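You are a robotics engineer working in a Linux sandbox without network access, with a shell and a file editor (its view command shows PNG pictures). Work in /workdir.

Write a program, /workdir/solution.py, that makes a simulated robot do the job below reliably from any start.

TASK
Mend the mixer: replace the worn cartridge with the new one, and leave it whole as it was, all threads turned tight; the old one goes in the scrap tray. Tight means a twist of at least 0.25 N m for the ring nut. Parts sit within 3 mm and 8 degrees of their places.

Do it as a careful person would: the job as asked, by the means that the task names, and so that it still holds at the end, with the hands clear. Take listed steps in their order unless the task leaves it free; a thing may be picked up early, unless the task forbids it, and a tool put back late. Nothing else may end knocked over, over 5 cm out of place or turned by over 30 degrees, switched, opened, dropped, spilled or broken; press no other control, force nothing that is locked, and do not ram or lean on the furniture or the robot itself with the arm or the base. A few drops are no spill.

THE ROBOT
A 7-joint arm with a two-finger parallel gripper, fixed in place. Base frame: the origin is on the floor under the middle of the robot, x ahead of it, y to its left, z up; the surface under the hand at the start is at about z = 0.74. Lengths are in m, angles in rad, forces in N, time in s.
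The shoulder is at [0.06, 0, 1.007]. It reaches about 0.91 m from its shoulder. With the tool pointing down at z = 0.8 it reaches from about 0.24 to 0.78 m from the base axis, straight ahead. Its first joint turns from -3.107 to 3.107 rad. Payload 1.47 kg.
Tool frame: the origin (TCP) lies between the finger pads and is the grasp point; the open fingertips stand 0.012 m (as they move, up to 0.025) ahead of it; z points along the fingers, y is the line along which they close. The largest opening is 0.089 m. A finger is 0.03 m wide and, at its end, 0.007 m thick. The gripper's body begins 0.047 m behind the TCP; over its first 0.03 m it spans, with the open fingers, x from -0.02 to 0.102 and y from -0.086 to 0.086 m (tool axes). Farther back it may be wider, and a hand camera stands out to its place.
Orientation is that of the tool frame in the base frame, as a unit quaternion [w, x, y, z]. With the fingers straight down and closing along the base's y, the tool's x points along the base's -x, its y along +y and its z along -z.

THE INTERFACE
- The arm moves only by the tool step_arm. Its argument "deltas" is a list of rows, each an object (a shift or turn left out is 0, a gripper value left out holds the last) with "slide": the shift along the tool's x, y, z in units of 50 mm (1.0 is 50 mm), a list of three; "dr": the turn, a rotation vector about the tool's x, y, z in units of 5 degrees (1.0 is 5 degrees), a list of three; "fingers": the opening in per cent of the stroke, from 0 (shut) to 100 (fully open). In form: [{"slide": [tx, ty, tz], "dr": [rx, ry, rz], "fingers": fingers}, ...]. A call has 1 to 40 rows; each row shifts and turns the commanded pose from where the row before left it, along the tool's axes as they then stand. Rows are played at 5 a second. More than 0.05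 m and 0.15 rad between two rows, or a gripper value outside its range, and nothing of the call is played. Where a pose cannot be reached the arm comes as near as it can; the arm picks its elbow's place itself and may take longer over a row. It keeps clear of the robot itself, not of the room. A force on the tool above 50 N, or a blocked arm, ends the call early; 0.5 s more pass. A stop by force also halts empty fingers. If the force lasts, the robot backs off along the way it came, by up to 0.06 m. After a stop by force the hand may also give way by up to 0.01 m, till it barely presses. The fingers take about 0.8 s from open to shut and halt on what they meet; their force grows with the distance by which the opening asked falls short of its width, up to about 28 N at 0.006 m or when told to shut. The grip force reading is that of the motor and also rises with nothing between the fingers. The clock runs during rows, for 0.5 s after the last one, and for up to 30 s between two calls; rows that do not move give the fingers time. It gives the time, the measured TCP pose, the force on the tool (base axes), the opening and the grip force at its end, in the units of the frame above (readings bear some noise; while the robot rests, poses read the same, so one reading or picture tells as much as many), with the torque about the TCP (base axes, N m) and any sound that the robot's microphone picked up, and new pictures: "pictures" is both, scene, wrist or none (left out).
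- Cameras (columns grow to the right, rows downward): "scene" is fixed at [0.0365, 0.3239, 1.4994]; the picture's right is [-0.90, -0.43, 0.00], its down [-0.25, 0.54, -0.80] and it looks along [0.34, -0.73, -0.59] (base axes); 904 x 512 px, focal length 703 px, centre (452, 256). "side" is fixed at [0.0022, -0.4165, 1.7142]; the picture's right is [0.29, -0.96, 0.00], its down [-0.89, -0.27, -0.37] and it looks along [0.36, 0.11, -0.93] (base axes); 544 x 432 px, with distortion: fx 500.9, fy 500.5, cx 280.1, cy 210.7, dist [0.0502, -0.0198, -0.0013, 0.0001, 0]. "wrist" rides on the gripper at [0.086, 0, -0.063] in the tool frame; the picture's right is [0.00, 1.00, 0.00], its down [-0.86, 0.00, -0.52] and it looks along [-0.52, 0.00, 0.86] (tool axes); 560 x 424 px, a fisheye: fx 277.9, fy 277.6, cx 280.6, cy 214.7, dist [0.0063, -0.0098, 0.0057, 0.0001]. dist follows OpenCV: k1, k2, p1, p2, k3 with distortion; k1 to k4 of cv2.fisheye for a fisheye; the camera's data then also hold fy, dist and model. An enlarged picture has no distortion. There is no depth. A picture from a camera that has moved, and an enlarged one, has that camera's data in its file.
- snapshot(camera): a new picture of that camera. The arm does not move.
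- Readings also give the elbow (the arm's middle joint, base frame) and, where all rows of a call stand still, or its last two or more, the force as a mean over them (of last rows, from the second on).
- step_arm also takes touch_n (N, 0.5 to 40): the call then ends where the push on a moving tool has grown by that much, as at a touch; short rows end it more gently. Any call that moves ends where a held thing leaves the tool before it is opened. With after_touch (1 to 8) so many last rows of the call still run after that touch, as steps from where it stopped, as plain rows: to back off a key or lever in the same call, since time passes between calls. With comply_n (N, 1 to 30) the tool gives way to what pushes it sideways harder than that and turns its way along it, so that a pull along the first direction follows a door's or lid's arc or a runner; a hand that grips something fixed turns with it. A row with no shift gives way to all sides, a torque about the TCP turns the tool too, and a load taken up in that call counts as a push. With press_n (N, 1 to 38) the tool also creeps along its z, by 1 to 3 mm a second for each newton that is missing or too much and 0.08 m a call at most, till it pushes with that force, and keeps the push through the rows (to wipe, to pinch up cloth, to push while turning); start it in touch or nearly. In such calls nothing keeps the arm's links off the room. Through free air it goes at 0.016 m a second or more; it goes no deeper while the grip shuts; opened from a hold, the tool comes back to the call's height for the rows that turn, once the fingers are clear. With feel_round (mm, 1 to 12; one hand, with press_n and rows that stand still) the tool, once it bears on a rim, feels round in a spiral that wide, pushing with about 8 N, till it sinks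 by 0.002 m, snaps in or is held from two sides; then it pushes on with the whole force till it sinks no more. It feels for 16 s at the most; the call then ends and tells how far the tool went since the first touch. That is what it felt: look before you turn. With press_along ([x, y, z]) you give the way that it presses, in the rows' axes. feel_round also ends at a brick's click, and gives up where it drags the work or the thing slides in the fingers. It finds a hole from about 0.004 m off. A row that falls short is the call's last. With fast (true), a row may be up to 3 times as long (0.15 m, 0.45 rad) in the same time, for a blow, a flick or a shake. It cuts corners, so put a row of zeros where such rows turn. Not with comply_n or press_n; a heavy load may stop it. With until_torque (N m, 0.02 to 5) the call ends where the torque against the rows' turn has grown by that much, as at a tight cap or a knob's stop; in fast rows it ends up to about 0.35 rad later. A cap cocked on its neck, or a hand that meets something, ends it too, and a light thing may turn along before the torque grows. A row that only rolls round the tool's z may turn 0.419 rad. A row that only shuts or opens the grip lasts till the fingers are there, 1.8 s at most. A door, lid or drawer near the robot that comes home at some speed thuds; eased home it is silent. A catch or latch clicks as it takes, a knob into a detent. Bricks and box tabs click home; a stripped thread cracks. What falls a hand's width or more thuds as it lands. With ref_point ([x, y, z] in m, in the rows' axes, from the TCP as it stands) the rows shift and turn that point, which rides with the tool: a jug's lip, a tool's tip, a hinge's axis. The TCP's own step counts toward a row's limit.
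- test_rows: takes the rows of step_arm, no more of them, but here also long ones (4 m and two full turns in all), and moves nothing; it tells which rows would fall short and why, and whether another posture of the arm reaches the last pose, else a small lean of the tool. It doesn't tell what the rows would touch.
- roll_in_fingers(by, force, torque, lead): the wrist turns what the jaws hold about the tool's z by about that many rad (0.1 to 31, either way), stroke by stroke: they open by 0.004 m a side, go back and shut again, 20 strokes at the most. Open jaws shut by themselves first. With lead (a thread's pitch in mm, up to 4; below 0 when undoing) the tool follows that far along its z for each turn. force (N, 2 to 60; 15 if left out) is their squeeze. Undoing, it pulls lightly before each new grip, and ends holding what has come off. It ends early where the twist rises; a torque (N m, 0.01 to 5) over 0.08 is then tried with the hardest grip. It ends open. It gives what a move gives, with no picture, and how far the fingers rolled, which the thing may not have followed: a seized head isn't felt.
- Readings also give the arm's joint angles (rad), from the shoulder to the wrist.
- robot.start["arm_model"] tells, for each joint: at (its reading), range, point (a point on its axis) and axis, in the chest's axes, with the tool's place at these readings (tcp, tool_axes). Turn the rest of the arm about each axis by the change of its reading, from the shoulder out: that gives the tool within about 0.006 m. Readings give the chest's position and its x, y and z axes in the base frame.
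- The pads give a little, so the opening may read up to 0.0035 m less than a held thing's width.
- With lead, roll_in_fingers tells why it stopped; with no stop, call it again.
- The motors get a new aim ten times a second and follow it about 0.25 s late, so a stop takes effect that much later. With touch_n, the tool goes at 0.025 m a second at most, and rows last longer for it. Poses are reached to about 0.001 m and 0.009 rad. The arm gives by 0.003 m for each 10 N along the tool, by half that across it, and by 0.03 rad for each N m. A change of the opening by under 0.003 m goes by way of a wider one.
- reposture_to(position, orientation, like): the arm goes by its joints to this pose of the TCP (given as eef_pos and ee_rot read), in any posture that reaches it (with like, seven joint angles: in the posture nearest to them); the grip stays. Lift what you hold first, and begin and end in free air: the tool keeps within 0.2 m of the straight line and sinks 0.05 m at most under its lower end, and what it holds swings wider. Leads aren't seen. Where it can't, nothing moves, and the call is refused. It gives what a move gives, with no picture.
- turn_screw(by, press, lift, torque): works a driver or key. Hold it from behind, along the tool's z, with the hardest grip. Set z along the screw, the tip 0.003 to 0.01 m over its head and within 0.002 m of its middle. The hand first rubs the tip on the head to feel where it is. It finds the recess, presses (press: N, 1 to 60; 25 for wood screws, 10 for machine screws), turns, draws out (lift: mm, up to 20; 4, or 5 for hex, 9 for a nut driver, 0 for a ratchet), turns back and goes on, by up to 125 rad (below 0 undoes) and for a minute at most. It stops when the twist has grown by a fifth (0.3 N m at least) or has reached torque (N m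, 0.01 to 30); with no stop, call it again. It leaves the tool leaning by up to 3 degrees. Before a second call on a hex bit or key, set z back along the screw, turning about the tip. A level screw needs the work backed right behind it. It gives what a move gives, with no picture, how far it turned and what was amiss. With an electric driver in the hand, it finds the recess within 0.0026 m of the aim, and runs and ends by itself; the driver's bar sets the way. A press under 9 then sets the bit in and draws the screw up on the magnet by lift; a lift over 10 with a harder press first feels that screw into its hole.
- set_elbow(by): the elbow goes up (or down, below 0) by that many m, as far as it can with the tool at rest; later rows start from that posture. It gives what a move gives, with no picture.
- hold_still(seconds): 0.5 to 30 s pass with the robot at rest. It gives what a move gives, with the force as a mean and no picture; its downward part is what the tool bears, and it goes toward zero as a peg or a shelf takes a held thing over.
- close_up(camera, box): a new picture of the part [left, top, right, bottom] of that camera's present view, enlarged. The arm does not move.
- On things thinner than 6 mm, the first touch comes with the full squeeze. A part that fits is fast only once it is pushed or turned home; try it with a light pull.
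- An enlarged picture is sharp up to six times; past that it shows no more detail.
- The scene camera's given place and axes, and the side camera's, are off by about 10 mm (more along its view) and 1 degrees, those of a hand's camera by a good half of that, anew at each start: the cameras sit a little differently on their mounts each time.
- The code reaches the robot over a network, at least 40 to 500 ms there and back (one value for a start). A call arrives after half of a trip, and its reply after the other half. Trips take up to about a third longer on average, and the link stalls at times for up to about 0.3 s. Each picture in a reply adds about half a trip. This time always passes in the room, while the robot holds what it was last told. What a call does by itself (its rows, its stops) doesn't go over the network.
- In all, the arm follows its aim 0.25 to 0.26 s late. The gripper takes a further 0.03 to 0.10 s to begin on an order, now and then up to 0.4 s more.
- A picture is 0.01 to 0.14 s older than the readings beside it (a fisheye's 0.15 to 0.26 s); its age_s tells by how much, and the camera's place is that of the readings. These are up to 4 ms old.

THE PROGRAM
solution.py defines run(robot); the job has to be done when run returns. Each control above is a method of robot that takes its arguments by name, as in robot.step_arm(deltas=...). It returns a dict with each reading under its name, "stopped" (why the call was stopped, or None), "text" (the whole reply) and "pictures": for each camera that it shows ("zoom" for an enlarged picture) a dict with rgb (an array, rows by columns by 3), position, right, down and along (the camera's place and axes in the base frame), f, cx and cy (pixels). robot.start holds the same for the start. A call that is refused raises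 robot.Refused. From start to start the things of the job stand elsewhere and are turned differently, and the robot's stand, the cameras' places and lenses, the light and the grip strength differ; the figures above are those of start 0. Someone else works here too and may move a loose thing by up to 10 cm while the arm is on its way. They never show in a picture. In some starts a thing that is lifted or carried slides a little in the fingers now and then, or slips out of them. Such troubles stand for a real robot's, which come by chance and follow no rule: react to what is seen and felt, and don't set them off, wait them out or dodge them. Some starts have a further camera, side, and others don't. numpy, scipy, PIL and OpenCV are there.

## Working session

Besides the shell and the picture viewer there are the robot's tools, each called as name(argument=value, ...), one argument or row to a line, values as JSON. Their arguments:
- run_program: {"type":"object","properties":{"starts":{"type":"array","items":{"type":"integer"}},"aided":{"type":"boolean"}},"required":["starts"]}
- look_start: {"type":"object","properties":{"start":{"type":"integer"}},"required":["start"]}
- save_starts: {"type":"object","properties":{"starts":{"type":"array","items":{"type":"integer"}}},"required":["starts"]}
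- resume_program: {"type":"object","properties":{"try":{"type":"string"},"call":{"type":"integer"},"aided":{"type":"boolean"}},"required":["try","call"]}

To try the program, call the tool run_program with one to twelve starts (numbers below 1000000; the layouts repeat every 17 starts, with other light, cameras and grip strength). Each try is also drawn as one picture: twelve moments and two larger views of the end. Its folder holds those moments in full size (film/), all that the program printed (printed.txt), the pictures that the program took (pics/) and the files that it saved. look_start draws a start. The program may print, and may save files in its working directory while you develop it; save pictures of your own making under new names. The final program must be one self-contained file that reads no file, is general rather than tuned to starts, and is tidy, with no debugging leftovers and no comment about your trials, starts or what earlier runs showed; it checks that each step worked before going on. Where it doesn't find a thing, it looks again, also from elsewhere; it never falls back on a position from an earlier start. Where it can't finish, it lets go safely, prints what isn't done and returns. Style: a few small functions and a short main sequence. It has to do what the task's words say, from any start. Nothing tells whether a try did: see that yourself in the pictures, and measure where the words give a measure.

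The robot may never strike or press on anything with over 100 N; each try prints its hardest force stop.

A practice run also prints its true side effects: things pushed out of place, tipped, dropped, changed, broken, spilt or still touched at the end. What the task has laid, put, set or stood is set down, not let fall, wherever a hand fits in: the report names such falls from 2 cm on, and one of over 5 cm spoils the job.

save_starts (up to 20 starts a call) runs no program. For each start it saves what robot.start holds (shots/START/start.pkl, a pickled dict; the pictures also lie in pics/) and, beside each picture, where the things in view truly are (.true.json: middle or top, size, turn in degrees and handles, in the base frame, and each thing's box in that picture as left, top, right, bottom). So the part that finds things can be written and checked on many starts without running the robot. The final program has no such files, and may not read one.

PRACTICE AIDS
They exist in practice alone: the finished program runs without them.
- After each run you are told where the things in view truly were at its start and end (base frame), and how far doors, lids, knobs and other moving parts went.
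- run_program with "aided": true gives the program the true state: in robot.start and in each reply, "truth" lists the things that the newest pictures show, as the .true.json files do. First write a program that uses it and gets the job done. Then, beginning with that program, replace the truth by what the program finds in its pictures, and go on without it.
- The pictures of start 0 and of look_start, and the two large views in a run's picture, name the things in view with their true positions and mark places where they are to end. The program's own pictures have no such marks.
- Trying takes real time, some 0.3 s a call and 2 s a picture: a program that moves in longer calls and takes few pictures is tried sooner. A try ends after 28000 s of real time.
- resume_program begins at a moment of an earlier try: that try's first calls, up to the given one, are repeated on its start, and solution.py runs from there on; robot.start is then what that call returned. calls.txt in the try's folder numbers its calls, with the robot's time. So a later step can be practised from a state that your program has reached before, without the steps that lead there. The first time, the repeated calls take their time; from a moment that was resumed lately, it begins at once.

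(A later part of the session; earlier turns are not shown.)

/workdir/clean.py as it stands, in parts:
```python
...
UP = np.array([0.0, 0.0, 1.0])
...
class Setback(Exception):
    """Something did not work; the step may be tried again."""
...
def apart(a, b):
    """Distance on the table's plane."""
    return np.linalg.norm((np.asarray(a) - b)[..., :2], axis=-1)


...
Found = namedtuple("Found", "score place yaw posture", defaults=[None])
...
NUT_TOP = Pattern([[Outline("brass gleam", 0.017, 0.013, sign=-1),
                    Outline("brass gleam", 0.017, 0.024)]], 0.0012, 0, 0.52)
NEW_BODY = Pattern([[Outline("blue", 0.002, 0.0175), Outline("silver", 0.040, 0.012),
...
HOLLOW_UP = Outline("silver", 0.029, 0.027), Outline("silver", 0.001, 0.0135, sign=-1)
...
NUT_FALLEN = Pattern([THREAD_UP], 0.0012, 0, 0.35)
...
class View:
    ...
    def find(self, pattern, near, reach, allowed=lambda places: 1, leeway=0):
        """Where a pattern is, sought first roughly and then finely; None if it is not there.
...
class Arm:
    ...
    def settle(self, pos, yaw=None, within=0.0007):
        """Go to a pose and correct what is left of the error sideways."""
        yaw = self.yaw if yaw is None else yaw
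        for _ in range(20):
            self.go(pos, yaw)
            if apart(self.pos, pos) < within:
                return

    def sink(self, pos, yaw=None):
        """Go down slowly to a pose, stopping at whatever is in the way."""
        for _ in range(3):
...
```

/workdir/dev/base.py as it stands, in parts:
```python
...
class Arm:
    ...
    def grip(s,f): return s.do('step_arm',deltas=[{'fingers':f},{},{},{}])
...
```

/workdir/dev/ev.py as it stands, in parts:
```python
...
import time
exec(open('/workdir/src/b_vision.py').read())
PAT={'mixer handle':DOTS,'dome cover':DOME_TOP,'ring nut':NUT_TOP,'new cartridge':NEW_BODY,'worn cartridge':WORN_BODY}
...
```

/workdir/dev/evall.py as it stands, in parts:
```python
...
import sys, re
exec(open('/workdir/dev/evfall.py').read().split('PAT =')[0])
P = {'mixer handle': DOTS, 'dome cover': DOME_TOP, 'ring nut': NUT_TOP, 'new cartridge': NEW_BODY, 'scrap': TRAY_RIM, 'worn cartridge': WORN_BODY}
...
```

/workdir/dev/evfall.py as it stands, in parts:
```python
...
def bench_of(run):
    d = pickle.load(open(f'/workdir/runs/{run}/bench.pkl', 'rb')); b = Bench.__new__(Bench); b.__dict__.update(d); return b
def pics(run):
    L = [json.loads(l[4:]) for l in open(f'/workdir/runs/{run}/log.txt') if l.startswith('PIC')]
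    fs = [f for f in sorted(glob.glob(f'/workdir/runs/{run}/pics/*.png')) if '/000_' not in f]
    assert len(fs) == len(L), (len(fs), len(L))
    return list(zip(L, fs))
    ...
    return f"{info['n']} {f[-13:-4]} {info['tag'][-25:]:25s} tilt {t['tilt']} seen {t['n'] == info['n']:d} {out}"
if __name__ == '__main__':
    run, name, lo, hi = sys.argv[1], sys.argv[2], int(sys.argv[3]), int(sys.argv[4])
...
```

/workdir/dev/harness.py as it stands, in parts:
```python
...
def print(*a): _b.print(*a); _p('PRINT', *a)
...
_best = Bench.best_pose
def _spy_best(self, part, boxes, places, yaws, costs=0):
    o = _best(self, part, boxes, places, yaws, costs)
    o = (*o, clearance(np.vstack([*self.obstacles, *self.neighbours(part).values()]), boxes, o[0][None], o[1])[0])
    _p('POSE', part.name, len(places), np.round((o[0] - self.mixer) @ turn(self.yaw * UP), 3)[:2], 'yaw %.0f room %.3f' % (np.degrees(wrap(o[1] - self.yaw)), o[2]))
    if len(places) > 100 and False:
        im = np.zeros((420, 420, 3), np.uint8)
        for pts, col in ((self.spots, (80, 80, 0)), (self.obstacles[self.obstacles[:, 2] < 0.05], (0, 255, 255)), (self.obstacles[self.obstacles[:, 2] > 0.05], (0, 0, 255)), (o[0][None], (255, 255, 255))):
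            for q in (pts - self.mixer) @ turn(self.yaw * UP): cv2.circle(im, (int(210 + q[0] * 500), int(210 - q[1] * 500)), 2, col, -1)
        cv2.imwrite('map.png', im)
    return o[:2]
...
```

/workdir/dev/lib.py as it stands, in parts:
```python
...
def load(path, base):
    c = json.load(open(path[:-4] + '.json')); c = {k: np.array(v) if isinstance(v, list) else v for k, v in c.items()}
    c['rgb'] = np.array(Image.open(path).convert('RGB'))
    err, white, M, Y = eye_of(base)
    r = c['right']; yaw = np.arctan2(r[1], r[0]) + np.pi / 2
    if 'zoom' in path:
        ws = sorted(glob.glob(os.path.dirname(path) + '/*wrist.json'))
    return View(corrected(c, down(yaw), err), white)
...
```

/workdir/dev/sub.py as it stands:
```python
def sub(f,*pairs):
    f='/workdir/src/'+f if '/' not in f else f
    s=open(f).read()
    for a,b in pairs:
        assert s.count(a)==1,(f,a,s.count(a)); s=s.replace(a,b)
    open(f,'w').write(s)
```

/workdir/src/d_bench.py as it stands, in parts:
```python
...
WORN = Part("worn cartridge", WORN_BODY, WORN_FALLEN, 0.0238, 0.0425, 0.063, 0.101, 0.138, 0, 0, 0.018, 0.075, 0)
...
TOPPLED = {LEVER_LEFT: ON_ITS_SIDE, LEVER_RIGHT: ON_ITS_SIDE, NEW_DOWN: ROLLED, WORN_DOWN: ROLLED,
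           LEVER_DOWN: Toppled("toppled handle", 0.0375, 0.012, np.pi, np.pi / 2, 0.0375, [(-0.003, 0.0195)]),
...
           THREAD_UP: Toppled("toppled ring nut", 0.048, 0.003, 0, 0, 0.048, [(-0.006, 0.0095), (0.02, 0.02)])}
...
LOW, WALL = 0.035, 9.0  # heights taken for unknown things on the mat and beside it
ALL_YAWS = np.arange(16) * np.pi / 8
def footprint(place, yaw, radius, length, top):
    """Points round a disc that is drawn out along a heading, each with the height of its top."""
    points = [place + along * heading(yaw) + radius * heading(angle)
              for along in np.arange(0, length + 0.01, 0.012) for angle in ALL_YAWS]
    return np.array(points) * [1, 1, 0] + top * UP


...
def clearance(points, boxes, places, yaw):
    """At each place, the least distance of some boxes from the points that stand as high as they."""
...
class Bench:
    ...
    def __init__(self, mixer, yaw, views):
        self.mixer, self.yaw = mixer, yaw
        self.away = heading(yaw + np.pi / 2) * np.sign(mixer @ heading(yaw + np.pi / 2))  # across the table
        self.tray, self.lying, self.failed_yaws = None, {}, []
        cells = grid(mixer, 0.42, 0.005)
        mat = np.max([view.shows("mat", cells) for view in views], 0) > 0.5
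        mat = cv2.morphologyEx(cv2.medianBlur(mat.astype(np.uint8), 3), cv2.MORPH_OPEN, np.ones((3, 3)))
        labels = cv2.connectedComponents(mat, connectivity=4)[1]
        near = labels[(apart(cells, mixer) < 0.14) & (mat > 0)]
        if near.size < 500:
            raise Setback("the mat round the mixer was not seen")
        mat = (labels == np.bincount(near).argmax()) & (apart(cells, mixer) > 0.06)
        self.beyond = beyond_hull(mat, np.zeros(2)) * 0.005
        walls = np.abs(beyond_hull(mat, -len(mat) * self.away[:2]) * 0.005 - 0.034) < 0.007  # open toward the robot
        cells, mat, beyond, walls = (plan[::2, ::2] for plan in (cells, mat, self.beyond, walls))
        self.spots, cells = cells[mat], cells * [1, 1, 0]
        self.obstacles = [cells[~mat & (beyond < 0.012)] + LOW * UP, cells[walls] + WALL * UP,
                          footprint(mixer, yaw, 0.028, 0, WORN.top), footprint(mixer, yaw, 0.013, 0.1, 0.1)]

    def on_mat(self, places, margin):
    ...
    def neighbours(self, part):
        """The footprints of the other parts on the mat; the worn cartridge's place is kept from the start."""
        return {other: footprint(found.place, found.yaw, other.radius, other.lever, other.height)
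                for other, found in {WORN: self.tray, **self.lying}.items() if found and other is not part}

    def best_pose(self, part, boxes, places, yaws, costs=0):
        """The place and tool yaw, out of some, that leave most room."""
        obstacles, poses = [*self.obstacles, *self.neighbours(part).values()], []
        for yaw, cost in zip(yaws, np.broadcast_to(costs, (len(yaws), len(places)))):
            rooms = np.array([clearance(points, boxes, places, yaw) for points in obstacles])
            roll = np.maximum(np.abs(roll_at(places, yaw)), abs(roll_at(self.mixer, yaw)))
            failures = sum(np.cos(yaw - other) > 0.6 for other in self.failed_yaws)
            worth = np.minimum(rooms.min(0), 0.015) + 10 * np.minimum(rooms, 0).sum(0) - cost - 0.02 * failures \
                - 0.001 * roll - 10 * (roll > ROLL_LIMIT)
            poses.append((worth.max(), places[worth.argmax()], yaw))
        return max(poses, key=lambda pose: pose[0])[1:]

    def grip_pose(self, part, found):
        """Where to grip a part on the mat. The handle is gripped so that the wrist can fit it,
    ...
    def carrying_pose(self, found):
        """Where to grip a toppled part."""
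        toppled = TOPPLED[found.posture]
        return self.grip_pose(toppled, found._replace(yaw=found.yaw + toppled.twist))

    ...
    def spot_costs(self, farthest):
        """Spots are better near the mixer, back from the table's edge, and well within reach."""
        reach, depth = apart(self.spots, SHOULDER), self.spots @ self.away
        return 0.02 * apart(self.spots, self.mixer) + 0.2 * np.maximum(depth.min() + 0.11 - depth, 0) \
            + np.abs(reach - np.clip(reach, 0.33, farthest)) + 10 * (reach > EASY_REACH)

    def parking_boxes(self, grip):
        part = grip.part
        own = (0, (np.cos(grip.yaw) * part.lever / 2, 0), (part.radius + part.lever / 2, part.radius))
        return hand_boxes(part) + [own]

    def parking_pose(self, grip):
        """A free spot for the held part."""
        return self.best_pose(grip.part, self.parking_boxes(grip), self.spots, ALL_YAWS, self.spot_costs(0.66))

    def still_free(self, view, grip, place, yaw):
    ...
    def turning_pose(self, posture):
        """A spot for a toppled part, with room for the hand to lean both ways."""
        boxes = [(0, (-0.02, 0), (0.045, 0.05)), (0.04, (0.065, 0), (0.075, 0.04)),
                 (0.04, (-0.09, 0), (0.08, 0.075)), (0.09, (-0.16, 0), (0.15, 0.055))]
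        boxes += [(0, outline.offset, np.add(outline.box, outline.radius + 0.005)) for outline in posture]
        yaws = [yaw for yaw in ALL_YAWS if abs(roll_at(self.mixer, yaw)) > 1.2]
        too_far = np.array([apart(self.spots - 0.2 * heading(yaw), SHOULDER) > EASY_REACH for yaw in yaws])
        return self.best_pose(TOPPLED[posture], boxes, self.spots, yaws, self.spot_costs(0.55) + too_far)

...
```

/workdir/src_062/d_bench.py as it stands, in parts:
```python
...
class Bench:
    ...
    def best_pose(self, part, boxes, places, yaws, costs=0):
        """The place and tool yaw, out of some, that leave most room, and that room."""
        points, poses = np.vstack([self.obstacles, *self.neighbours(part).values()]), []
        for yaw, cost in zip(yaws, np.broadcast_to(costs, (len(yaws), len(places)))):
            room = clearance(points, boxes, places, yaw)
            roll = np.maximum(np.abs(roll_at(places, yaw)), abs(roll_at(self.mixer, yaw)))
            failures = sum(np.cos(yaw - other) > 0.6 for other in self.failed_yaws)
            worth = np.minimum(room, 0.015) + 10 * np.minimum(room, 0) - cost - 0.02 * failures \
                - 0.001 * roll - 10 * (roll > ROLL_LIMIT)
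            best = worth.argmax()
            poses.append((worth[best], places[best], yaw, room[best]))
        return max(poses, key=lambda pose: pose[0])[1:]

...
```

run_program(
  starts=[500,503,506,509],
  aided=true,
)

```text
start 500: the program ran to its end; ended at 1450 s after 819 calls; force stops 0; side effects: none; picture: runs/070_start500/film.png
truly, at the start (base frame, m): new cartridge middle [0.3, -0.529, 0.777], turned -108.0 degrees; dome cover middle [0.435, -0.365, 0.843], turned -90.0 degrees; mixer handle middle [0.435, -0.401, 0.878], turned -90.0 degrees; scrap top [0.476, -0.497, 0.744], turned -154.0 degrees; carrier handle middle [0.265, -0.127, 0.828], turned -90.0 degrees; pink hood middle [0.355, -0.105, 0.763], turned -90.0 degrees; yellow hood middle [0.435, -0.105, 0.763], turned -90.0 degrees; green hood middle [0.52, -0.105, 0.763], turned -90.0 degrees; vent insert middle [0.265, -0.057, 0.749], turned -90.0 degrees; green collar middle [0.36, 0.01, 0.749], turned -90.0 degrees; vent insert middle [0.265, 0.009, 0.749], turned -90.0 degrees
truly, at the end (base frame, m): 
LAID mixer handle ([0.314, -0.217, 0.753], 46.0, 175)
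Setback: the toppled handle slipped out of the fingers
TURNED mixer handle ([0.327, -0.244, 0.754], 138.0, 90)
Setback: the hand met something on its way down
Setback: the hand met something on its way down
RESULT mixer handle False ([0.327, -0.244, 0.754], 138.0, 90)
LAY FAILED the dome did not come to stand
RESULT dome cover True ([0.426, -0.258, 0.754], 100.0, 0)
TURNED ring nut ([0.335, -0.311, 0.764], 135.0, 90)
TURNED ring nut ([0.349, -0.292, 0.757], -145.0, 177)
LAID ring nut ([0.349, -0.292, 0.757], -145.0, 177)
Setback: the ring nut is no longer where it was
Setback: the ring nut is no longer where it was
Setback: the ring nut is no longer where it was
RESULT ring nut False ([0.349, -0.292, 0.757], -145.0, 177)
LAID worn cartridge ([0.436, -0.365, 0.84], -90.0, 0)
TURNED worn cartridge ([0.436, -0.365, 0.84], -90.0, 0)
Setback: the worn cartridge slipped out of the fingers
RESULT WORN True ([0.436, -0.365, 0.84], -90.0, 0)

start 503: the program ran to its end; ended at 1360 s after 723 calls; force stops 0; side effects: none; picture: runs/070_start503/film.png
truly, at the start (base frame, m): new cartridge middle [0.427, 0.409, 0.777], turned 142.0 degrees; dome cover middle [0.415, 0.485, 0.843], turned 0.0 degrees; mixer handle middle [0.451, 0.485, 0.878], turned 0.0 degrees; scrap top [0.594, 0.471, 0.744], turned 122.0 degrees; carrier handle middle [0.177, 0.315, 0.828], turned 0.0 degrees; pink hood middle [0.155, 0.405, 0.763], turned 0.0 degrees
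truly, at the end (base frame, m): new cartridge middle [0.423, 0.413, 0.777], turned 141.0 degrees; ring nut middle [0.556, 0.364, 0.748], turned 11.0 degrees; dome cover middle [0.316, 0.525, 0.754], turned 57.0 degrees; mixer handle middle [0.309, 0.403, 0.758], turned 31.0 degrees; worn cartridge middle [0.585, 0.449, 0.781], turned -124.0 degrees; scrap top [0.594, 0.471, 0.744], turned 122.0 degrees; scrap tray middle [0.594, 0.471, 0.754], turned 122.0 degrees; tap leaflet middle [0.429, 0.799, 0.873], turned -1.0 degrees; carrier handle middle [0.177, 0.315, 0.828], turned 0.0 degrees
LAID mixer handle ([0.305, 0.373, 0.758], 141.0, 0)
RESULT mixer handle True ([0.319, 0.39, 0.758], 23.0, 0)
TURNED dome cover ([0.419, 0.322, 0.755], -43.0, 180)
LAID dome cover ([0.419, 0.322, 0.755], -43.0, 180)
TURNED dome cover ([0.37, 0.346, 0.768], 45.0, 90)
TURNED dome cover ([0.36, 0.359, 0.754], 80.0, 0)
Setback: the hand met something on its way down
Setback: the hand met something on its way down
RESULT dome cover True ([0.316, 0.525, 0.754], 57.0, 0)
TURNED ring nut ([0.387, 0.348, 0.764], -135.0, 90)
TURNED ring nut ([0.372, 0.367, 0.755], -56.0, 177)
LAID ring nut ([0.372, 0.367, 0.755], -56.0, 177)
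TURNED ring nut ([0.368, 0.352, 0.764], -135.0, 90)
TURNED ring nut ([0.351, 0.368, 0.748], -79.0, 0)
RESULT ring nut True ([0.556, 0.364, 0.748], 11.0, 0)
LAID worn cartridge ([0.424, 0.315, 0.758], 42.0, 90)
TURNED worn cartridge ([0.38, 0.358, 0.777], -36.0, 0)
RESULT WORN True ([0.585, 0.449, 0.781], -124.0, 0)

start 506: the program ran to its end; ended at 1157 s after 563 calls; force stops 0; side effects: none; picture: runs/070_start506/film.png
truly, at the start (base frame, m): new cartridge middle [0.458, 0.441, 0.777], turned -26.0 degrees; dome cover middle [0.265, 0.585, 0.843], turned 0.0 degrees; mixer handle middle [0.301, 0.585, 0.878], turned 0.0 degrees; scrap top [0.263, 0.45, 0.744], turned 149.0 degrees; carrier handle middle [0.027, 0.415, 0.828], turned 0.0 degrees; pink hood middle [0.005, 0.505, 0.763], turned 0.0 degrees; vent insert middle [-0.043, 0.415, 0.749], turned 0.0 degrees; vent insert middle [-0.109, 0.415, 0.749], turned 0.0 degrees; yellow hood middle [0.005, 0.585, 0.763], turned 0.0 degrees; green collar middle [-0.11, 0.51, 0.749], turned 0.0 degrees; vent insert middle [-0.175, 0.415, 0.749], turned 0.0 degrees; scrap tray middle [0.263, 0.45, 0.754], turned 149.0 degrees; pink collar middle [-0.195, 0.51, 0.749], turned 0.0 degrees; green hood middle [0.005, 0.67, 0.763], turned 0.0 degrees
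truly, at the end (base frame, m): new cartridge middle [0.458, 0.441, 0.777], turned -26.0 degrees; ring nut middle [0.173, 0.616, 0.748], turned 165.0 degrees; dome cover middle [0.118, 0.626, 0.754], turned 1.0 degrees; mixer handle middle [0.137, 0.477, 0.758], turned -104.0 degrees; worn cartridge middle [0.245, 0.431, 0.781], turned 56.0 degrees; scrap top [0.248, 0.437, 0.744], turned 121.0 degrees; scrap tray middle [0.248, 0.437, 0.754], turned 121.0 degrees; carrier handle middle [0.027, 0.415, 0.828], turned 0.0 degrees; pink hood middle [0.005, 0.505, 0.763], turned 0.0 degrees; yellow hood middle [0.005, 0.585, 0.763], turned 0.0 degrees; vent insert middle [-0.043, 0.415, 0.749], turned 0.0 degrees; green hood middle [0.005, 0.67, 0.763], turned 0.0 degrees; vent insert middle [-0.109, 0.415, 0.749], turned 0.0 degrees; green collar middle [-0.11, 0.51, 0.749], turned 0.0 degrees
LAID mixer handle ([0.195, 0.426, 0.754], -126.0, 90)
Setback: the hand met something on its way down
Setback: the hand did not get to [0.172 0.515 0.78 ]
RESULT mixer handle True ([0.137, 0.477, 0.758], -104.0, 0)
LAY FAILED the dome did not come to stand
RESULT dome cover True ([0.118, 0.626, 0.754], 1.0, 0)
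LAY FAILED the ring nut did not come to stand
RESULT ring nut True ([0.173, 0.616, 0.748], 165.0, 0)
LAID worn cartridge ([0.194, 0.355, 0.758], -120.0, 90)
TURNED worn cartridge ([0.403, 0.394, 0.777], -169.0, 0)
RESULT WORN True ([0.245, 0.431, 0.781], 56.0, 0)

start 509: the program ran to its end; ended at 2058 s after 1174 calls; force stops 1, the hardest at 51 N; side effects: none; picture: runs/070_start509/film.png
truly, at the start (base frame, m): new cartridge middle [0.32, -0.602, 0.777], turned -159.0 degrees; dome cover middle [0.435, -0.465, 0.843], turned -90.0 degrees; mixer handle middle [0.435, -0.501, 0.878], turned -90.0 degrees; scrap top [0.287, -0.435, 0.744], turned 58.0 degrees; carrier handle middle [0.265, -0.227, 0.828], turned -90.0 degrees; scrap tray middle [0.287, -0.435, 0.754], turned 58.0 degrees
truly, at the end (base frame, m): new cartridge middle [0.32, -0.603, 0.777], turned -159.0 degrees; ring nut middle [0.342, -0.52, 0.748], turned 32.0 degrees; dome cover middle [0.476, -0.315, 0.754], turned -80.0 degrees; mixer handle middle [0.309, -0.344, 0.758], turned 178.0 degrees; worn cartridge middle [0.284, -0.439, 0.781], turned -169.0 degrees; scrap top [0.287, -0.435, 0.744], turned 58.0 degrees; scrap tray middle [0.287, -0.435, 0.754], turned 58.0 degrees; carrier handle middle [0.265, -0.227, 0.828], turned -90.0 degrees; pink hood middle [0.355, -0.205, 0.763], turned -90.0 degrees; yellow hood middle [0.435, -0.205, 0.763], turned -90.0 degrees; vent insert middle [0.265, -0.157, 0.749], turned -90.0 degrees; green hood middle [0.52, -0.205, 0.763], turned -90.0 degrees; vent insert middle [0.265, -0.091, 0.749], turned -90.0 degrees; green collar middle [0.36, -0.09, 0.749], turned -90.0 degrees; tap leaflet middle [0.713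, -0.464, 0.873], turned -100.0 degrees
LAID mixer handle ([0.483, -0.319, 0.758], 21.0, 0)
RESULT mixer handle True ([0.33, -0.346, 0.758], -178.0, 0)
TURNED dome cover ([0.436, -0.343, 0.755], -161.0, 180)
LAID dome cover ([0.436, -0.343, 0.755], -161.0, 180)
Setback: the toppled dome is not between the fingers as it should be
TURNED dome cover ([0.474, -0.33, 0.768], -67.0, 90)
TURNED dome cover ([0.49, -0.324, 0.754], -103.0, 0)
RESULT dome cover True ([0.476, -0.315, 0.754], -80.0, 0)
TURNED ring nut ([0.299, -0.537, 0.764], 113.0, 90)
LAY FAILED the hand did not get to [ 0.304 -0.533  0.82 ]
Setback: the ring nut was not found
Setback: the ring nut was not found
Setback: the ring nut was not found
RESULT ring nut False ([0.299, -0.537, 0.764], 113.0, 90)
LAID worn cartridge ([0.25, -0.557, 0.758], -67.0, 90)
TURNED worn cartridge ([0.262, -0.553, 0.758], 111.0, 90)
TURNED worn cartridge ([0.272, -0.552, 0.758], -66.0, 90)
TURNED worn cartridge ([0.302, -0.535, 0.777], -169.0, 0)
Setback: the worn cartridge does not stand up
RESULT WORN True ([0.284, -0.439, 0.781], -169.0, 0)
```

```bash
cd /workdir; for s in 500 506 509; do echo == $s; grep -E "^POSE toppled .* [0-9]{3,} |^PRINT" runs/070_start$s/log.txt | cut -c1-110; done; echo; grep -E "^FIND .*(ring nut|fallen nut)" runs/070_start500/log.txt | head -14;  grep -E "^FIND .*(ring nut|fallen nut)" runs/070_start503/log.txt | grep -v none | head -14; grep -n "limit" runs/070_start509/log.txt | cut -c1-250
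```

```text
== 500
POSE toppled cartridge 1418 [-0.07 -0.11] yaw 135 room 0.017
PRINT LAID mixer handle ([0.314, -0.217, 0.753], 46.0, 175)
PRINT Setback: the toppled handle slipped out of the fingers
POSE toppled handle 1418 [-0.07 -0.11] yaw 135 room 0.017
PRINT TURNED mixer handle ([0.327, -0.244, 0.754], 138.0, 90)
PRINT Setback: the hand met something on its way down
PRINT Setback: the hand met something on its way down
PRINT RESULT mixer handle False ([0.327, -0.244, 0.754], 138.0, 90)
POSE toppled cartridge 1418 [-0.07 -0.11] yaw 135 room 0.017
PRINT LAY FAILED the dome did not come to stand
PRINT RESULT dome cover True ([0.426, -0.258, 0.754], 100.0, 0)
POSE toppled cartridge 1371 [-0.039 -0.119] yaw 135 room 0.017
PRINT TURNED ring nut ([0.335, -0.311, 0.764], 135.0, 90)
PRINT TURNED ring nut ([0.349, -0.292, 0.757], -145.0, 177)
PRINT LAID ring nut ([0.349, -0.292, 0.757], -145.0, 177)
PRINT Setback: the ring nut is no longer where it was
PRINT Setback: the ring nut is no longer where it was
PRINT Setback: the ring nut is no longer where it was
PRINT RESULT ring nut False ([0.349, -0.292, 0.757], -145.0, 177)
POSE toppled cartridge 1371 [ 0.011 -0.129] yaw 135 room 0.011
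PRINT LAID worn cartridge ([0.436, -0.365, 0.84], -90.0, 0)
POSE toppled cartridge 1371 [ 0.011 -0.129] yaw 135 room 0.011
PRINT TURNED worn cartridge ([0.436, -0.365, 0.84], -90.0, 0)
PRINT Setback: the worn cartridge slipped out of the fingers
PRINT RESULT WORN True ([0.436, -0.365, 0.84], -90.0, 0)
== 506
POSE toppled cartridge 1451 [-0.069 -0.111] yaw -67 room -0.014
PRINT LAID mixer handle ([0.195, 0.426, 0.754], -126.0, 90)
PRINT Setback: the hand met something on its way down
POSE toppled handle 1451 [-0.079 -0.101] yaw -67 room -0.021
PRINT Setback: the hand did not get to [0.172 0.515 0.78 ]
PRINT RESULT mixer handle True ([0.137, 0.477, 0.758], -104.0, 0)
POSE toppled cartridge 1451 [-0.088 -0.201] yaw 158 room -0.030
PRINT LAY FAILED the dome did not come to stand
PRINT RESULT dome cover True ([0.118, 0.626, 0.754], 1.0, 0)
POSE toppled cartridge 1451 [-0.088 -0.201] yaw 158 room -0.030
PRINT LAY FAILED the ring nut did not come to stand
PRINT RESULT ring nut True ([0.173, 0.616, 0.748], 165.0, 0)
POSE toppled cartridge 1451 [-0.088 -0.201] yaw 158 room -0.030
PRINT LAID worn cartridge ([0.194, 0.355, 0.758], -120.0, 90)
POSE toppled cartridge 1 [-0.085 -0.216] yaw 147 room -0.014
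POSE toppled cartridge 1451 [ 0.112 -0.178] yaw -22 room -0.004
PRINT TURNED worn cartridge ([0.403, 0.394, 0.777], -169.0, 0)
PRINT RESULT WORN True ([0.245, 0.431, 0.781], 56.0, 0)
== 509
POSE toppled cartridge 1474 [-0.13  0.02] yaw 113 room 0.001
PRINT LAID mixer handle ([0.483, -0.319, 0.758], 21.0, 0)
PRINT RESULT mixer handle True ([0.33, -0.346, 0.758], -178.0, 0)
POSE toppled cartridge 1474 [-0.13  0.02] yaw 113 room 0.001
PRINT TURNED dome cover ([0.436, -0.343, 0.755], -161.0, 180)
PRINT LAID dome cover ([0.436, -0.343, 0.755], -161.0, 180)
PRINT Setback: the toppled dome is not between the fingers as it should be
POSE toppled dome 1474 [-0.13  0.02] yaw 113 room 0.001
PRINT TURNED dome cover ([0.474, -0.33, 0.768], -67.0, 90)
PRINT TURNED dome cover ([0.49, -0.324, 0.754], -103.0, 0)
PRINT RESULT dome cover True ([0.476, -0.315, 0.754], -80.0, 0)
POSE toppled cartridge 1474 [ 0.081 -0.16 ] yaw 113 room 0.001
PRINT TURNED ring nut ([0.299, -0.537, 0.764], 113.0, 90)
PRINT LAY FAILED the hand did not get to [ 0.304 -0.533  0.82 ]
PRINT Setback: the ring nut was not found
PRINT Setback: the ring nut was not found
PRINT Setback: the ring nut was not found
PRINT RESULT ring nut False ([0.299, -0.537, 0.764], 113.0, 90)
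POSE toppled cartridge 1474 [ 0.081 -0.16 ] yaw 113 room 0.001
PRINT LAID worn cartridge ([0.25, -0.557, 0.758], -67.0, 90)
POSE toppled cartridge 1474 [ 0.081 -0.16 ] yaw 113 room 0.001
PRINT TURNED worn cartridge ([0.262, -0.553, 0.758], 111.0, 90)
POSE toppled cartridge 1474 [ 0.081 -0.16 ] yaw 113 room 0.001
PRINT TURNED worn cartridge ([0.272, -0.552, 0.758], -66.0, 90)
POSE toppled cartridge 1474 [ 0.081 -0.16 ] yaw 113 room 0.001
PRINT TURNED worn cartridge ([0.302, -0.535, 0.777], -169.0, 0)
PRINT Setback: the worn cartridge does not stand up
PRINT RESULT WORN True ([0.284, -0.439, 0.781], -169.0, 0)

FIND 496 ring nut reach 0.110 none 
FIND 501 ring nut reach 0.250 0.56 [ 0.3494 -0.2947  0.7397] err 2.7
FIND 505 ring nut reach 0.110 none 
FIND 510 ring nut reach 0.250 0.45 [ 0.352  -0.2974  0.7397] err 6.2
FIND 514 ring nut reach 0.110 none 
FIND 519 ring nut reach 0.250 0.46 [ 0.3547 -0.295   0.7397] err 6.4
FIND 523 ring nut reach 0.110 none 
FIND 526 ring nut reach 0.250 0.72 [ 0.3521 -0.2926  0.7397] err 3.2
FIND 529 ring nut reach 0.110 none 
FIND 534 ring nut reach 0.320 0.39 [ 0.3526 -0.2939  0.7397] err 4.1
FIND 539 ring nut reach 0.110 none 
FIND 544 ring nut reach 0.320 0.63 [ 0.3524 -0.2948  0.7397] err 4.5
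FIND 549 ring nut reach 0.110 none 
FIND 554 ring nut reach 0.320 0.61 [ 0.3526 -0.2954  0.7397] err 5.0
FIND 398 ring nut reach 0.250 0.70 [0.3728 0.3667 0.7397] err 0.9
FIND 408 ring nut reach 0.250 0.39 [0.3749 0.3697 0.7397] err 3.9
FIND 418 ring nut reach 0.250 0.41 [0.3744 0.373  0.7397] err 6.5
FIND 427 ring nut reach 0.250 0.63 [0.3719 0.3674 0.7397] err 0.5
FIND 434 ring nut reach 0.320 0.40 [0.3726 0.3685 0.7397] err 1.6
FIND 442 ring nut reach 0.320 0.59 [0.3726 0.3673 0.7397] err 0.7
FIND 452 ring nut reach 0.320 0.57 [0.3725 0.3673 0.7397] err 0.6
FIND 462 ring nut reach 0.320 0.58 [0.3728 0.3667 0.7397] err 0.9
FIND 472 ring nut reach 0.320 0.61 [0.3726 0.367  0.7397] err 0.6
FIND 487 fallen nut reach 0.250 0.57 [0.3704 0.364  0.7397] 
FIND 490 fallen nut reach 0.110 0.83 [0.3717 0.367  0.7397] 
FIND 541 ring nut reach 0.110 0.87 [0.3503 0.3684 0.7397] err 0.8
FIND 546 ring nut reach 0.110 0.93 [0.351  0.3678 0.7397] err 0.2
FIND 550 ring nut reach 0.015 0.93 [0.3512 0.3675 0.7397] err 0.5
542:  #450 step quarter_turn t848 [0.3074, -0.5337, 0.8195] y23.8 F [-1.3, -1.7, 0.7] T 0.01 o 0.0658 j -1.002 0.625 0.017 1.635 -0.55 1.035 -1.08  stopped in row 1: the force on the tool passed its limit at 51 N (the 
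```

```bash
cd /workdir && awk '/PRINT LAID mixer/{f=1} /RESULT mixer/{f=0} f' runs/070_start500/log.txt | grep -E "POSE|PRINT|FIND.*toppled [^n]*0\.[0-9]+ \[|stopped" | grep -v "^PIC" | cut -c1-215 | head -50; cp runs/062_start1012/solution.py solution.py
```

```text
PRINT LAID mixer handle ([0.314, -0.217, 0.753], 46.0, 175)
POSE handle 1 [-0.07 -0.11] yaw -90 room 0.028
FIND 125 toppled reach 0.250 0.64 [ 0.2892 -0.2465  0.7397] 
POSE toppled handle 1 [-0.119 -0.147] yaw -42 room 0.011
FIND 129 toppled reach 0.110 0.72 [ 0.288  -0.2452  0.7397] 
  #141 step pick_from_mat>turn_over>lift t226 [0.2872, -0.2457, 0.9379] y-132.4 F [0.5, -0.1, 0.8] T 0.01 o 0.0 j -0.084 1.517 thud stopped in row 15: the held thing left the tool; the commanded pose is
PRINT Setback: the toppled handle slipped out of the fingers
FIND 194 toppled reach 0.250 0.57 [ 0.3097 -0.2275  0.7397] 
POSE toppled handle 1 [-0.138 -0.126] yaw -40 room -0.003
FIND 198 toppled reach 0.110 0.62 [ 0.3087 -0.2252  0.7397] 
POSE toppled handle 1418 [-0.07 -0.11] yaw 135 room 0.017
  #212 step pick_from_mat>turn_over>set_down touch_n t355 [0.3264, -0.2972, 0.7754] y-43.4 F [-1.1, -0.3, -0.1] T -0.01 o 0.0359 j -0.052 -0.099  stopped in row 14: the force on the tool changed by as much as was as
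  #228 step pick_from_mat>turn_over>quarter_turn touch_n t386 [0.3321, -0.2903, 0.7736] y45.3 F [0.2, 0.1, 0.4] T -0.02 o 0.0375 j -1.496 0.518 0.26 2.19 0.817 1.159 -2.648  stopped in row 25: the force on the tool 
PRINT TURNED mixer handle ([0.327, -0.244, 0.754], 138.0, 90)
POSE handle 1 [-0.07 -0.11] yaw -45 room 0.003
FIND 289 toppled reach 0.250 0.71 [ 0.3517 -0.2725  0.7397] 
POSE toppled handle 1 [-0.093 -0.084] yaw 41 room -0.013
FIND 293 toppled reach 0.110 0.78 [ 0.3517 -0.2732  0.7397] 
  #299 step pick_from_mat>turn_over>grasp touch_n t502 [0.3505, -0.2749, 0.7804] y-49.2 F [-2.5, 2.4, 2.6] T -0.03 o 0.046 j 0.286 0.169  stopped in row 9: the force on the tool changed by as much as was aske
  #300 step pick_from_mat>turn_over>grasp touch_n t503 [0.3513, -0.2747, 0.7816] y-49.5 F [-0.6, 0.3, 1.3] T -0.01 o 0.046 j 0.284 0.18  stopped in row 2: the force on the tool changed by as much as was aske
  #301 step pick_from_mat>turn_over>grasp touch_n t504 [0.351, -0.2737, 0.7814] y-49.5 F [-1.6, 2.7, 2.4] T 0.02 o 0.046 j 0.284 0.173  stopped in row 2: the force on the tool changed by as much as was aske
PRINT Setback: the hand met something on its way down
FIND 354 toppled reach 0.250 0.70 [ 0.3515 -0.2727  0.7397] 
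POSE toppled handle 1 [-0.093 -0.084] yaw 41 room -0.013
FIND 358 toppled reach 0.110 0.78 [ 0.3512 -0.2737  0.7397] 
  #365 step pick_from_mat>turn_over>grasp touch_n t610 [0.3501, -0.2731, 0.78] y-49.3 F [0.0, -0.3, 0.3] T 0.02 o 0.0457 j 0.243 0.147  stopped in row 8: the force on the tool changed by as much as was aske
  #366 step pick_from_mat>turn_over>grasp touch_n t611 [0.3502, -0.2734, 0.7796] y-49.5 F [0.0, 0.1, 0.0] T 0.0 o 0.0457 j 0.237 0.164  stopped in row 2: the force on the tool changed by as much as was aske
  #367 step pick_from_mat>turn_over>grasp touch_n t612 [0.3496, -0.2738, 0.7798] y-49.2 F [-0.1, 0.2, 0.3] T 0.05 o 0.0457 j 0.234 0.161  stopped in row 3: the force on the tool changed by as much as was aske
PRINT Setback: the hand met something on its way down
```

```bash
cd /workdir && awk '/PRINT LAID ring/{f=1} /RESULT ring/{f=0} f' runs/070_start500/log.txt | grep -E "^(POSE|PRINT|FIND)" | cut -c1-110 | tail -32; sed -n 536,544p runs/070_start509/log.txt | cut -c1-330; cat > /tmp/ev2.py <<'E'
import sys
exec(open('/workdir/dev/evfall.py').read().split('PAT =')[0])
NUT_TOP.least_score = NUT_FALLEN.least_score = 0.1
def one(a):
    run, i, f = a; t = i['truth']['ring nut']; v = load(f, run); c = np.array([*t['centre'][:2], 0.74])
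    return run, i['n'], i['tag'][-22:], t['tilt'], [x and round(float(x.score), 2) for x in (v.find(p, c, 0.015) for p in (NUT_TOP, NUT_FALLEN))]
if __name__ == '__main__':
    jobs = [(run, i, f) for run in ('070_start500', '070_start503') for i, f in pics(run) if 'zoom' in f and 'ring nut' in i['truth'] and i['truth']['ring nut']['tilt'] > 160 and i['truth']['ring nut']['n'] == i['n']]
    with ProcessPoolExecutor(4) as ex: print(*ex.map(one, jobs), sep='\n')
E
python3 /tmp/ev2.py 2>&1 | tail -40
```

```text
FIND 539 ring nut reach 0.110 none 
FIND 544 ring nut reach 0.320 0.63 [ 0.3524 -0.2948  0.7397] err 4.5
POSE ring nut 1 [-0.07  -0.083] yaw -90 room 0.001
FIND 549 ring nut reach 0.110 none 
FIND 554 ring nut reach 0.320 0.61 [ 0.3526 -0.2954  0.7397] err 5.0
POSE ring nut 1 [-0.069 -0.082] yaw -90 room 0.001
FIND 559 ring nut reach 0.110 none 
FIND 565 ring nut reach 0.320 0.65 [ 0.352  -0.2954  0.7397] err 4.5
POSE ring nut 1 [-0.069 -0.083] yaw -180 room -0.002
FIND 570 ring nut reach 0.110 0.53 [ 0.3499 -0.2908  0.7397] err 1.5
FIND 574 ring nut reach 0.015 none 
PRINT Setback: the ring nut is no longer where it was
POSE ring nut 1 [-0.074 -0.085] yaw -180 room 0.003
FIND 579 ring nut reach 0.110 none 
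FIND 584 ring nut reach 0.250 0.55 [ 0.3496 -0.2947  0.7397] err 2.7
POSE ring nut 1 [-0.07  -0.085] yaw -180 room -0.001
FIND 588 ring nut reach 0.110 0.56 [ 0.35   -0.2909  0.7397] err 1.5
FIND 592 ring nut reach 0.015 none 
PRINT Setback: the ring nut is no longer where it was
POSE ring nut 1 [-0.074 -0.085] yaw -90 room 0.004
FIND 600 ring nut reach 0.110 none 
FIND 604 ring nut reach 0.250 0.55 [ 0.3494 -0.2945  0.7397] err 2.6
POSE ring nut 1 [-0.07  -0.086] yaw -180 room -0.001
FIND 608 ring nut reach 0.110 none 
FIND 613 ring nut reach 0.250 0.48 [ 0.3515 -0.2963  0.7397] err 5.0
POSE ring nut 1 [-0.069 -0.084] yaw -90 room 0.002
FIND 617 ring nut reach 0.110 none 
FIND 622 ring nut reach 0.250 0.45 [ 0.355  -0.295   0.7397] err 6.7
POSE ring nut 1 [-0.07 -0.08] yaw -180 room -0.002
FIND 626 ring nut reach 0.110 0.53 [ 0.35   -0.2905  0.7397] err 1.9
FIND 630 ring nut reach 0.015 none 
PRINT Setback: the ring nut is no longer where it was
  #444 step quarter_turn t842 [0.3022, -0.5344, 0.8218] y22.5 F [-25.6, 0.9, 24.9] T 1.62 o 0.0658 j -0.955 0.637 -0.026 1.618 -0.56 1.065 -1.051  
  #445 step quarter_turn t843 [0.3028, -0.5352, 0.8215] y23.0 F [-27.4, -0.3, 25.6] T 1.69 o 0.0658 j -0.976 0.641 0.0 1.611 -0.574 1.073 -1.052  
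  #446 step quarter_turn t844 [0.3026, -0.5348, 0.8215] y22.8 F [-28.9, -0.1, 28.9] T 1.71 o 0.0658 j -0.976 0.637 -0.002 1.618 -0.576 1.068 -1.044  
  #447 step quarter_turn t845 [0.3026, -0.5348, 0.8219] y22.8 F [-30.5, -1.0, 29.7] T 1.81 o 0.0658 j -0.974 0.639 -0.002 1.613 -0.576 1.075 -1.045  
  #448 step quarter_turn t846 [0.3025, -0.5341, 0.8219] y22.5 F [-34.8, 0.1, 32.6] T 1.92 o 0.0658 j -0.974 0.639 -0.002 1.613 -0.576 1.075 -1.042  
  #449 step quarter_turn t847 [0.3027, -0.5344, 0.8216] y22.6 F [-33.5, 0.0, 33.7] T 2.04 o 0.0658 j -0.976 0.639 -0.002 1.614 -0.574 1.072 -1.044  
  #450 step quarter_turn t848 [0.3074, -0.5337, 0.8195] y23.8 F [-1.3, -1.7, 0.7] T 0.01 o 0.0658 j -1.002 0.625 0.017 1.635 -0.55 1.035 -1.08  stopped in row 1: the force on the tool passed its limit at 51 N (the 
PRINT LAY FAILED the hand did not get to [ 0.304 -0.533  0.82 ]
  #451 step recover t850 [0.3027, -0.5339, 0.8196] y22.8 F [0.5, -0.3, -0.2] T -0.04 o 0.0839 j 0.005 -1.052  
```

```bash
cd /workdir && python3 - <<'E'
exec(open('/workdir/dev/sub.py').read())
sub('b_vision.py',('0.024)]], 0.0012, 0, 0.52)','0.024)]], 0.0012, 0, 0.62)'))
sub('c_arm.py',('''            if apart(self.pos, pos) < within:
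                return
''','''            if apart(self.pos, pos) < within:
                return
            if np.linalg.norm(self.now["force"]) > 15:
                raise Setback("the hand leans on something")
'''))
sub('d_bench.py',
('''        self.obstacles = [cells[~mat & (beyond < 0.012)] + LOW * UP, cells[walls] + WALL * UP,
                          footprint(mixer, yaw, 0.028, 0, WORN.top), footprint(mixer, yaw, 0.013, 0.1, 0.1)]
''','''        self.border = cells[~mat & (np.abs(beyond) < 0.012)] + LOW * UP
        self.obstacles = np.vstack([cells[~mat & (beyond <= -0.012)] + LOW * UP, cells[walls] + WALL * UP,
                                    footprint(mixer, yaw, 0.028, 0, WORN.top),
                                    footprint(mixer, yaw, 0.013, 0.1, 0.1)])
'''),
('''yaws, costs=0):
        """The place and tool yaw, out of some, that leave most room."""
        obstacles, poses = [*self.obstacles, *self.neighbours(part).values()], []
''','''yaws, costs, *shunned):
        """The place and tool yaw, out of some, that leave most room to the obstacles and to shunned points."""
        points, poses = np.vstack([self.obstacles, *shunned, *self.neighbours(part).values()]), []
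'''),
('''            rooms = np.array([clearance(points, boxes, places, yaw) for points in obstacles])
''','''            room = clearance(points, boxes, places, yaw)
'''),
('np.minimum(rooms.min(0), 0.015) + 10 * np.minimum(rooms, 0).sum(0) - cost','np.minimum(room, 0.015) + 10 * np.minimum(room, 0) - cost'),
('''        return self.best_pose(grip.part, self.parking_boxes(grip), self.spots, ALL_YAWS, self.spot_costs(0.66))
''','''        boxes = self.parking_boxes(grip)
        return self.best_pose(grip.part, boxes, self.spots, ALL_YAWS, self.spot_costs(0.66), self.border)
'''),
('''        boxes = [(0, (-0.02, 0), (0.045, 0.05)), (0.04, (0.065, 0), (0.075, 0.04)),
''','''        toppled = TOPPLED[posture]
        ahead = max(x for x, _ in toppled.turns)
        boxes = [(0, (-0.02, 0), (0.045, 0.05)), (0.04, (0.07 + ahead, 0), (0.075, 0.04)),
'''),
('self.best_pose(TOPPLED[posture], boxes, self.spots, yaws, self.spot_costs(0.55) + too_far)','self.best_pose(toppled, boxes, self.spots, yaws, self.spot_costs(0.55) + too_far, self.border)'))
sub('/workdir/dev/harness.py',
("def _spy_best(self, part, boxes, places, yaws, costs=0):\n    o = _best(self, part, boxes, places, yaws, costs)","def _spy_best(self, part, boxes, places, yaws, costs, *sh):\n    o = _best(self, part, boxes, places, yaws, costs, *sh)"),
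("np.vstack([*self.obstacles, *self.neighbours","np.vstack([self.obstacles, *sh, *self.neighbours"))
E
dev/build.sh final; awk 'length>116' clean.py
for r in 1015:"0.435 -0.315" 1018:"0.365 0.485"; do python3 dev/offsurvey.py 062_start${r%%:*} ${r#*:}; done
cat > /tmp/r.py <<'E'
exec(open('/workdir/dev/evfall.py').read().split('PAT =')[0])
b = bench_of('062_start1018'); b.failed_yaws=[np.pi/2]
print(np.degrees(b.grip_pose(DOME, Found(1, np.array([0.568, 0.295, 0.74]), 0))[1]))
b = bench_of('062_start1015')
print(np.degrees(b.carrying_pose(Found(1, np.array([0.426, -0.079, 0.74]), 0, HOLLOW_UP))[1]))
E
python3 /tmp/r.py; diff -r src_062 src; dev/build.sh
```

```text
1141 clean.py
7 [-2.0202 -0.5823 -1.4155  0.9663  3.6988  0.6915] [ 0.4353 -0.3146  0.74  ] -89.73845043765431
7 [-7.7372 -4.0193 -1.2668  4.9933  7.4717  0.7346] [0.3658 0.4852 0.74  ] 0.11613950809515086
180.0
90.0
diff -r src_062/b_vision.py src/b_vision.py
40c40
<                      Outline("silver", 0.023, 0.0255)]], 0.0012, 0, 0.42)
---
>                      Outline("silver", 0.023, 0.0255)]], 0.0012, 0, 0.45)
42c42
<                     Outline("brass gleam", 0.017, 0.024)]], 0.0012, 0, 0.52)
---
>                     Outline("brass gleam", 0.017, 0.024)]], 0.0012, 0, 0.62)
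53a54
> HOLLOW_UP = Outline("silver", 0.029, 0.027), Outline("silver", 0.001, 0.0135, sign=-1)
58a60
> DOME_FALLEN = Pattern([HOLLOW_UP], 0.0012, 0, 0.38)
diff -r src_062/c_arm.py src/c_arm.py
118a119,120
>             if np.linalg.norm(self.now["force"]) > 15:
>                 raise Setback("the hand leans on something")
diff -r src_062/d_bench.py src/d_bench.py
9c9
< DOME = Part("dome", DOME_TOP, None, 0.0545, 0.003, 0.088, 0.106, 0.1167, 0.03, 0, 0.028, 0.029, 0)
---
> DOME = Part("dome", DOME_TOP, DOME_FALLEN, 0.0545, 0.003, 0.088, 0.106, 0.1167, 0.03, 0, 0.028, 0.029, 0)
20a21
>            HOLLOW_UP: Toppled("toppled dome", 0.0545, 0.01, 0, 0, 0.0545, [(-0.006, 0.012), (0.014, 0.021)]),
82c83,84
<         self.obstacles = np.vstack([cells[~mat & (beyond < 0.012)] + LOW * UP, cells[walls] + WALL * UP,
---
>         self.border = cells[~mat & (np.abs(beyond) < 0.012)] + LOW * UP
>         self.obstacles = np.vstack([cells[~mat & (beyond <= -0.012)] + LOW * UP, cells[walls] + WALL * UP,
101,103c103,105
<     def best_pose(self, part, boxes, places, yaws, costs=0):
<         """The place and tool yaw, out of some, that leave most room, and that room."""
<         points, poses = np.vstack([self.obstacles, *self.neighbours(part).values()]), []
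---
>     def best_pose(self, part, boxes, places, yaws, costs, *shunned):
>         """The place and tool yaw, out of some, that leave most room to the obstacles and to shunned points."""
>         points, poses = np.vstack([self.obstacles, *shunned, *self.neighbours(part).values()]), []
110,111c112
<             best = worth.argmax()
<             poses.append((worth[best], places[best], yaw, room[best]))
---
>             poses.append((worth.max(), places[worth.argmax()], yaw))
122c123
<         return self.best_pose(part, hand_boxes(part), found.place[None], found.yaw + twists, costs)[:2]
---
>         return self.best_pose(part, hand_boxes(part), found.place[None], found.yaw + twists, costs)
148c149,150
<         return self.best_pose(grip.part, self.parking_boxes(grip), self.spots, ALL_YAWS, self.spot_costs(0.66))[:2]
---
>         boxes = self.parking_boxes(grip)
>         return self.best_pose(grip.part, boxes, self.spots, ALL_YAWS, self.spot_costs(0.66), self.border)
162c164,166
<         boxes = [(0, (-0.02, 0), (0.045, 0.05)), (0.04, (0.065, 0), (0.075, 0.04)),
---
>         toppled = TOPPLED[posture]
>         ahead = max(x for x, _ in toppled.turns)
>         boxes = [(0, (-0.02, 0), (0.045, 0.05)), (0.04, (0.07 + ahead, 0), (0.075, 0.04)),
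167c171
<         return self.best_pose(TOPPLED[posture], boxes, self.spots, yaws, self.spot_costs(0.55) + too_far)[:2]
---
>         return self.best_pose(toppled, boxes, self.spots, yaws, self.spot_costs(0.55) + too_far, self.border)
174c178
<         return self.best_pose(WORN, hand_boxes(WORN), places, ALL_YAWS, costs)[:2]
---
>         return self.best_pose(WORN, hand_boxes(WORN), places, ALL_YAWS, costs)
diff -r src_062/e_job.py src/e_job.py
165c165
<         sighting = part.fallen and self.visit(part.fallen, None, bench.carrying_pose)
---
>         sighting = self.visit(part.fallen, None, bench.carrying_pose)
195c195
<         arm.lean = 0.93
---
>         arm.lean = 1.0
197a198
>         arm.play([{}] * 6, press_n=8, press_along=(-UP @ arm.rot).tolist())  # it settles flat as the grip eases
1141 clean.py
```

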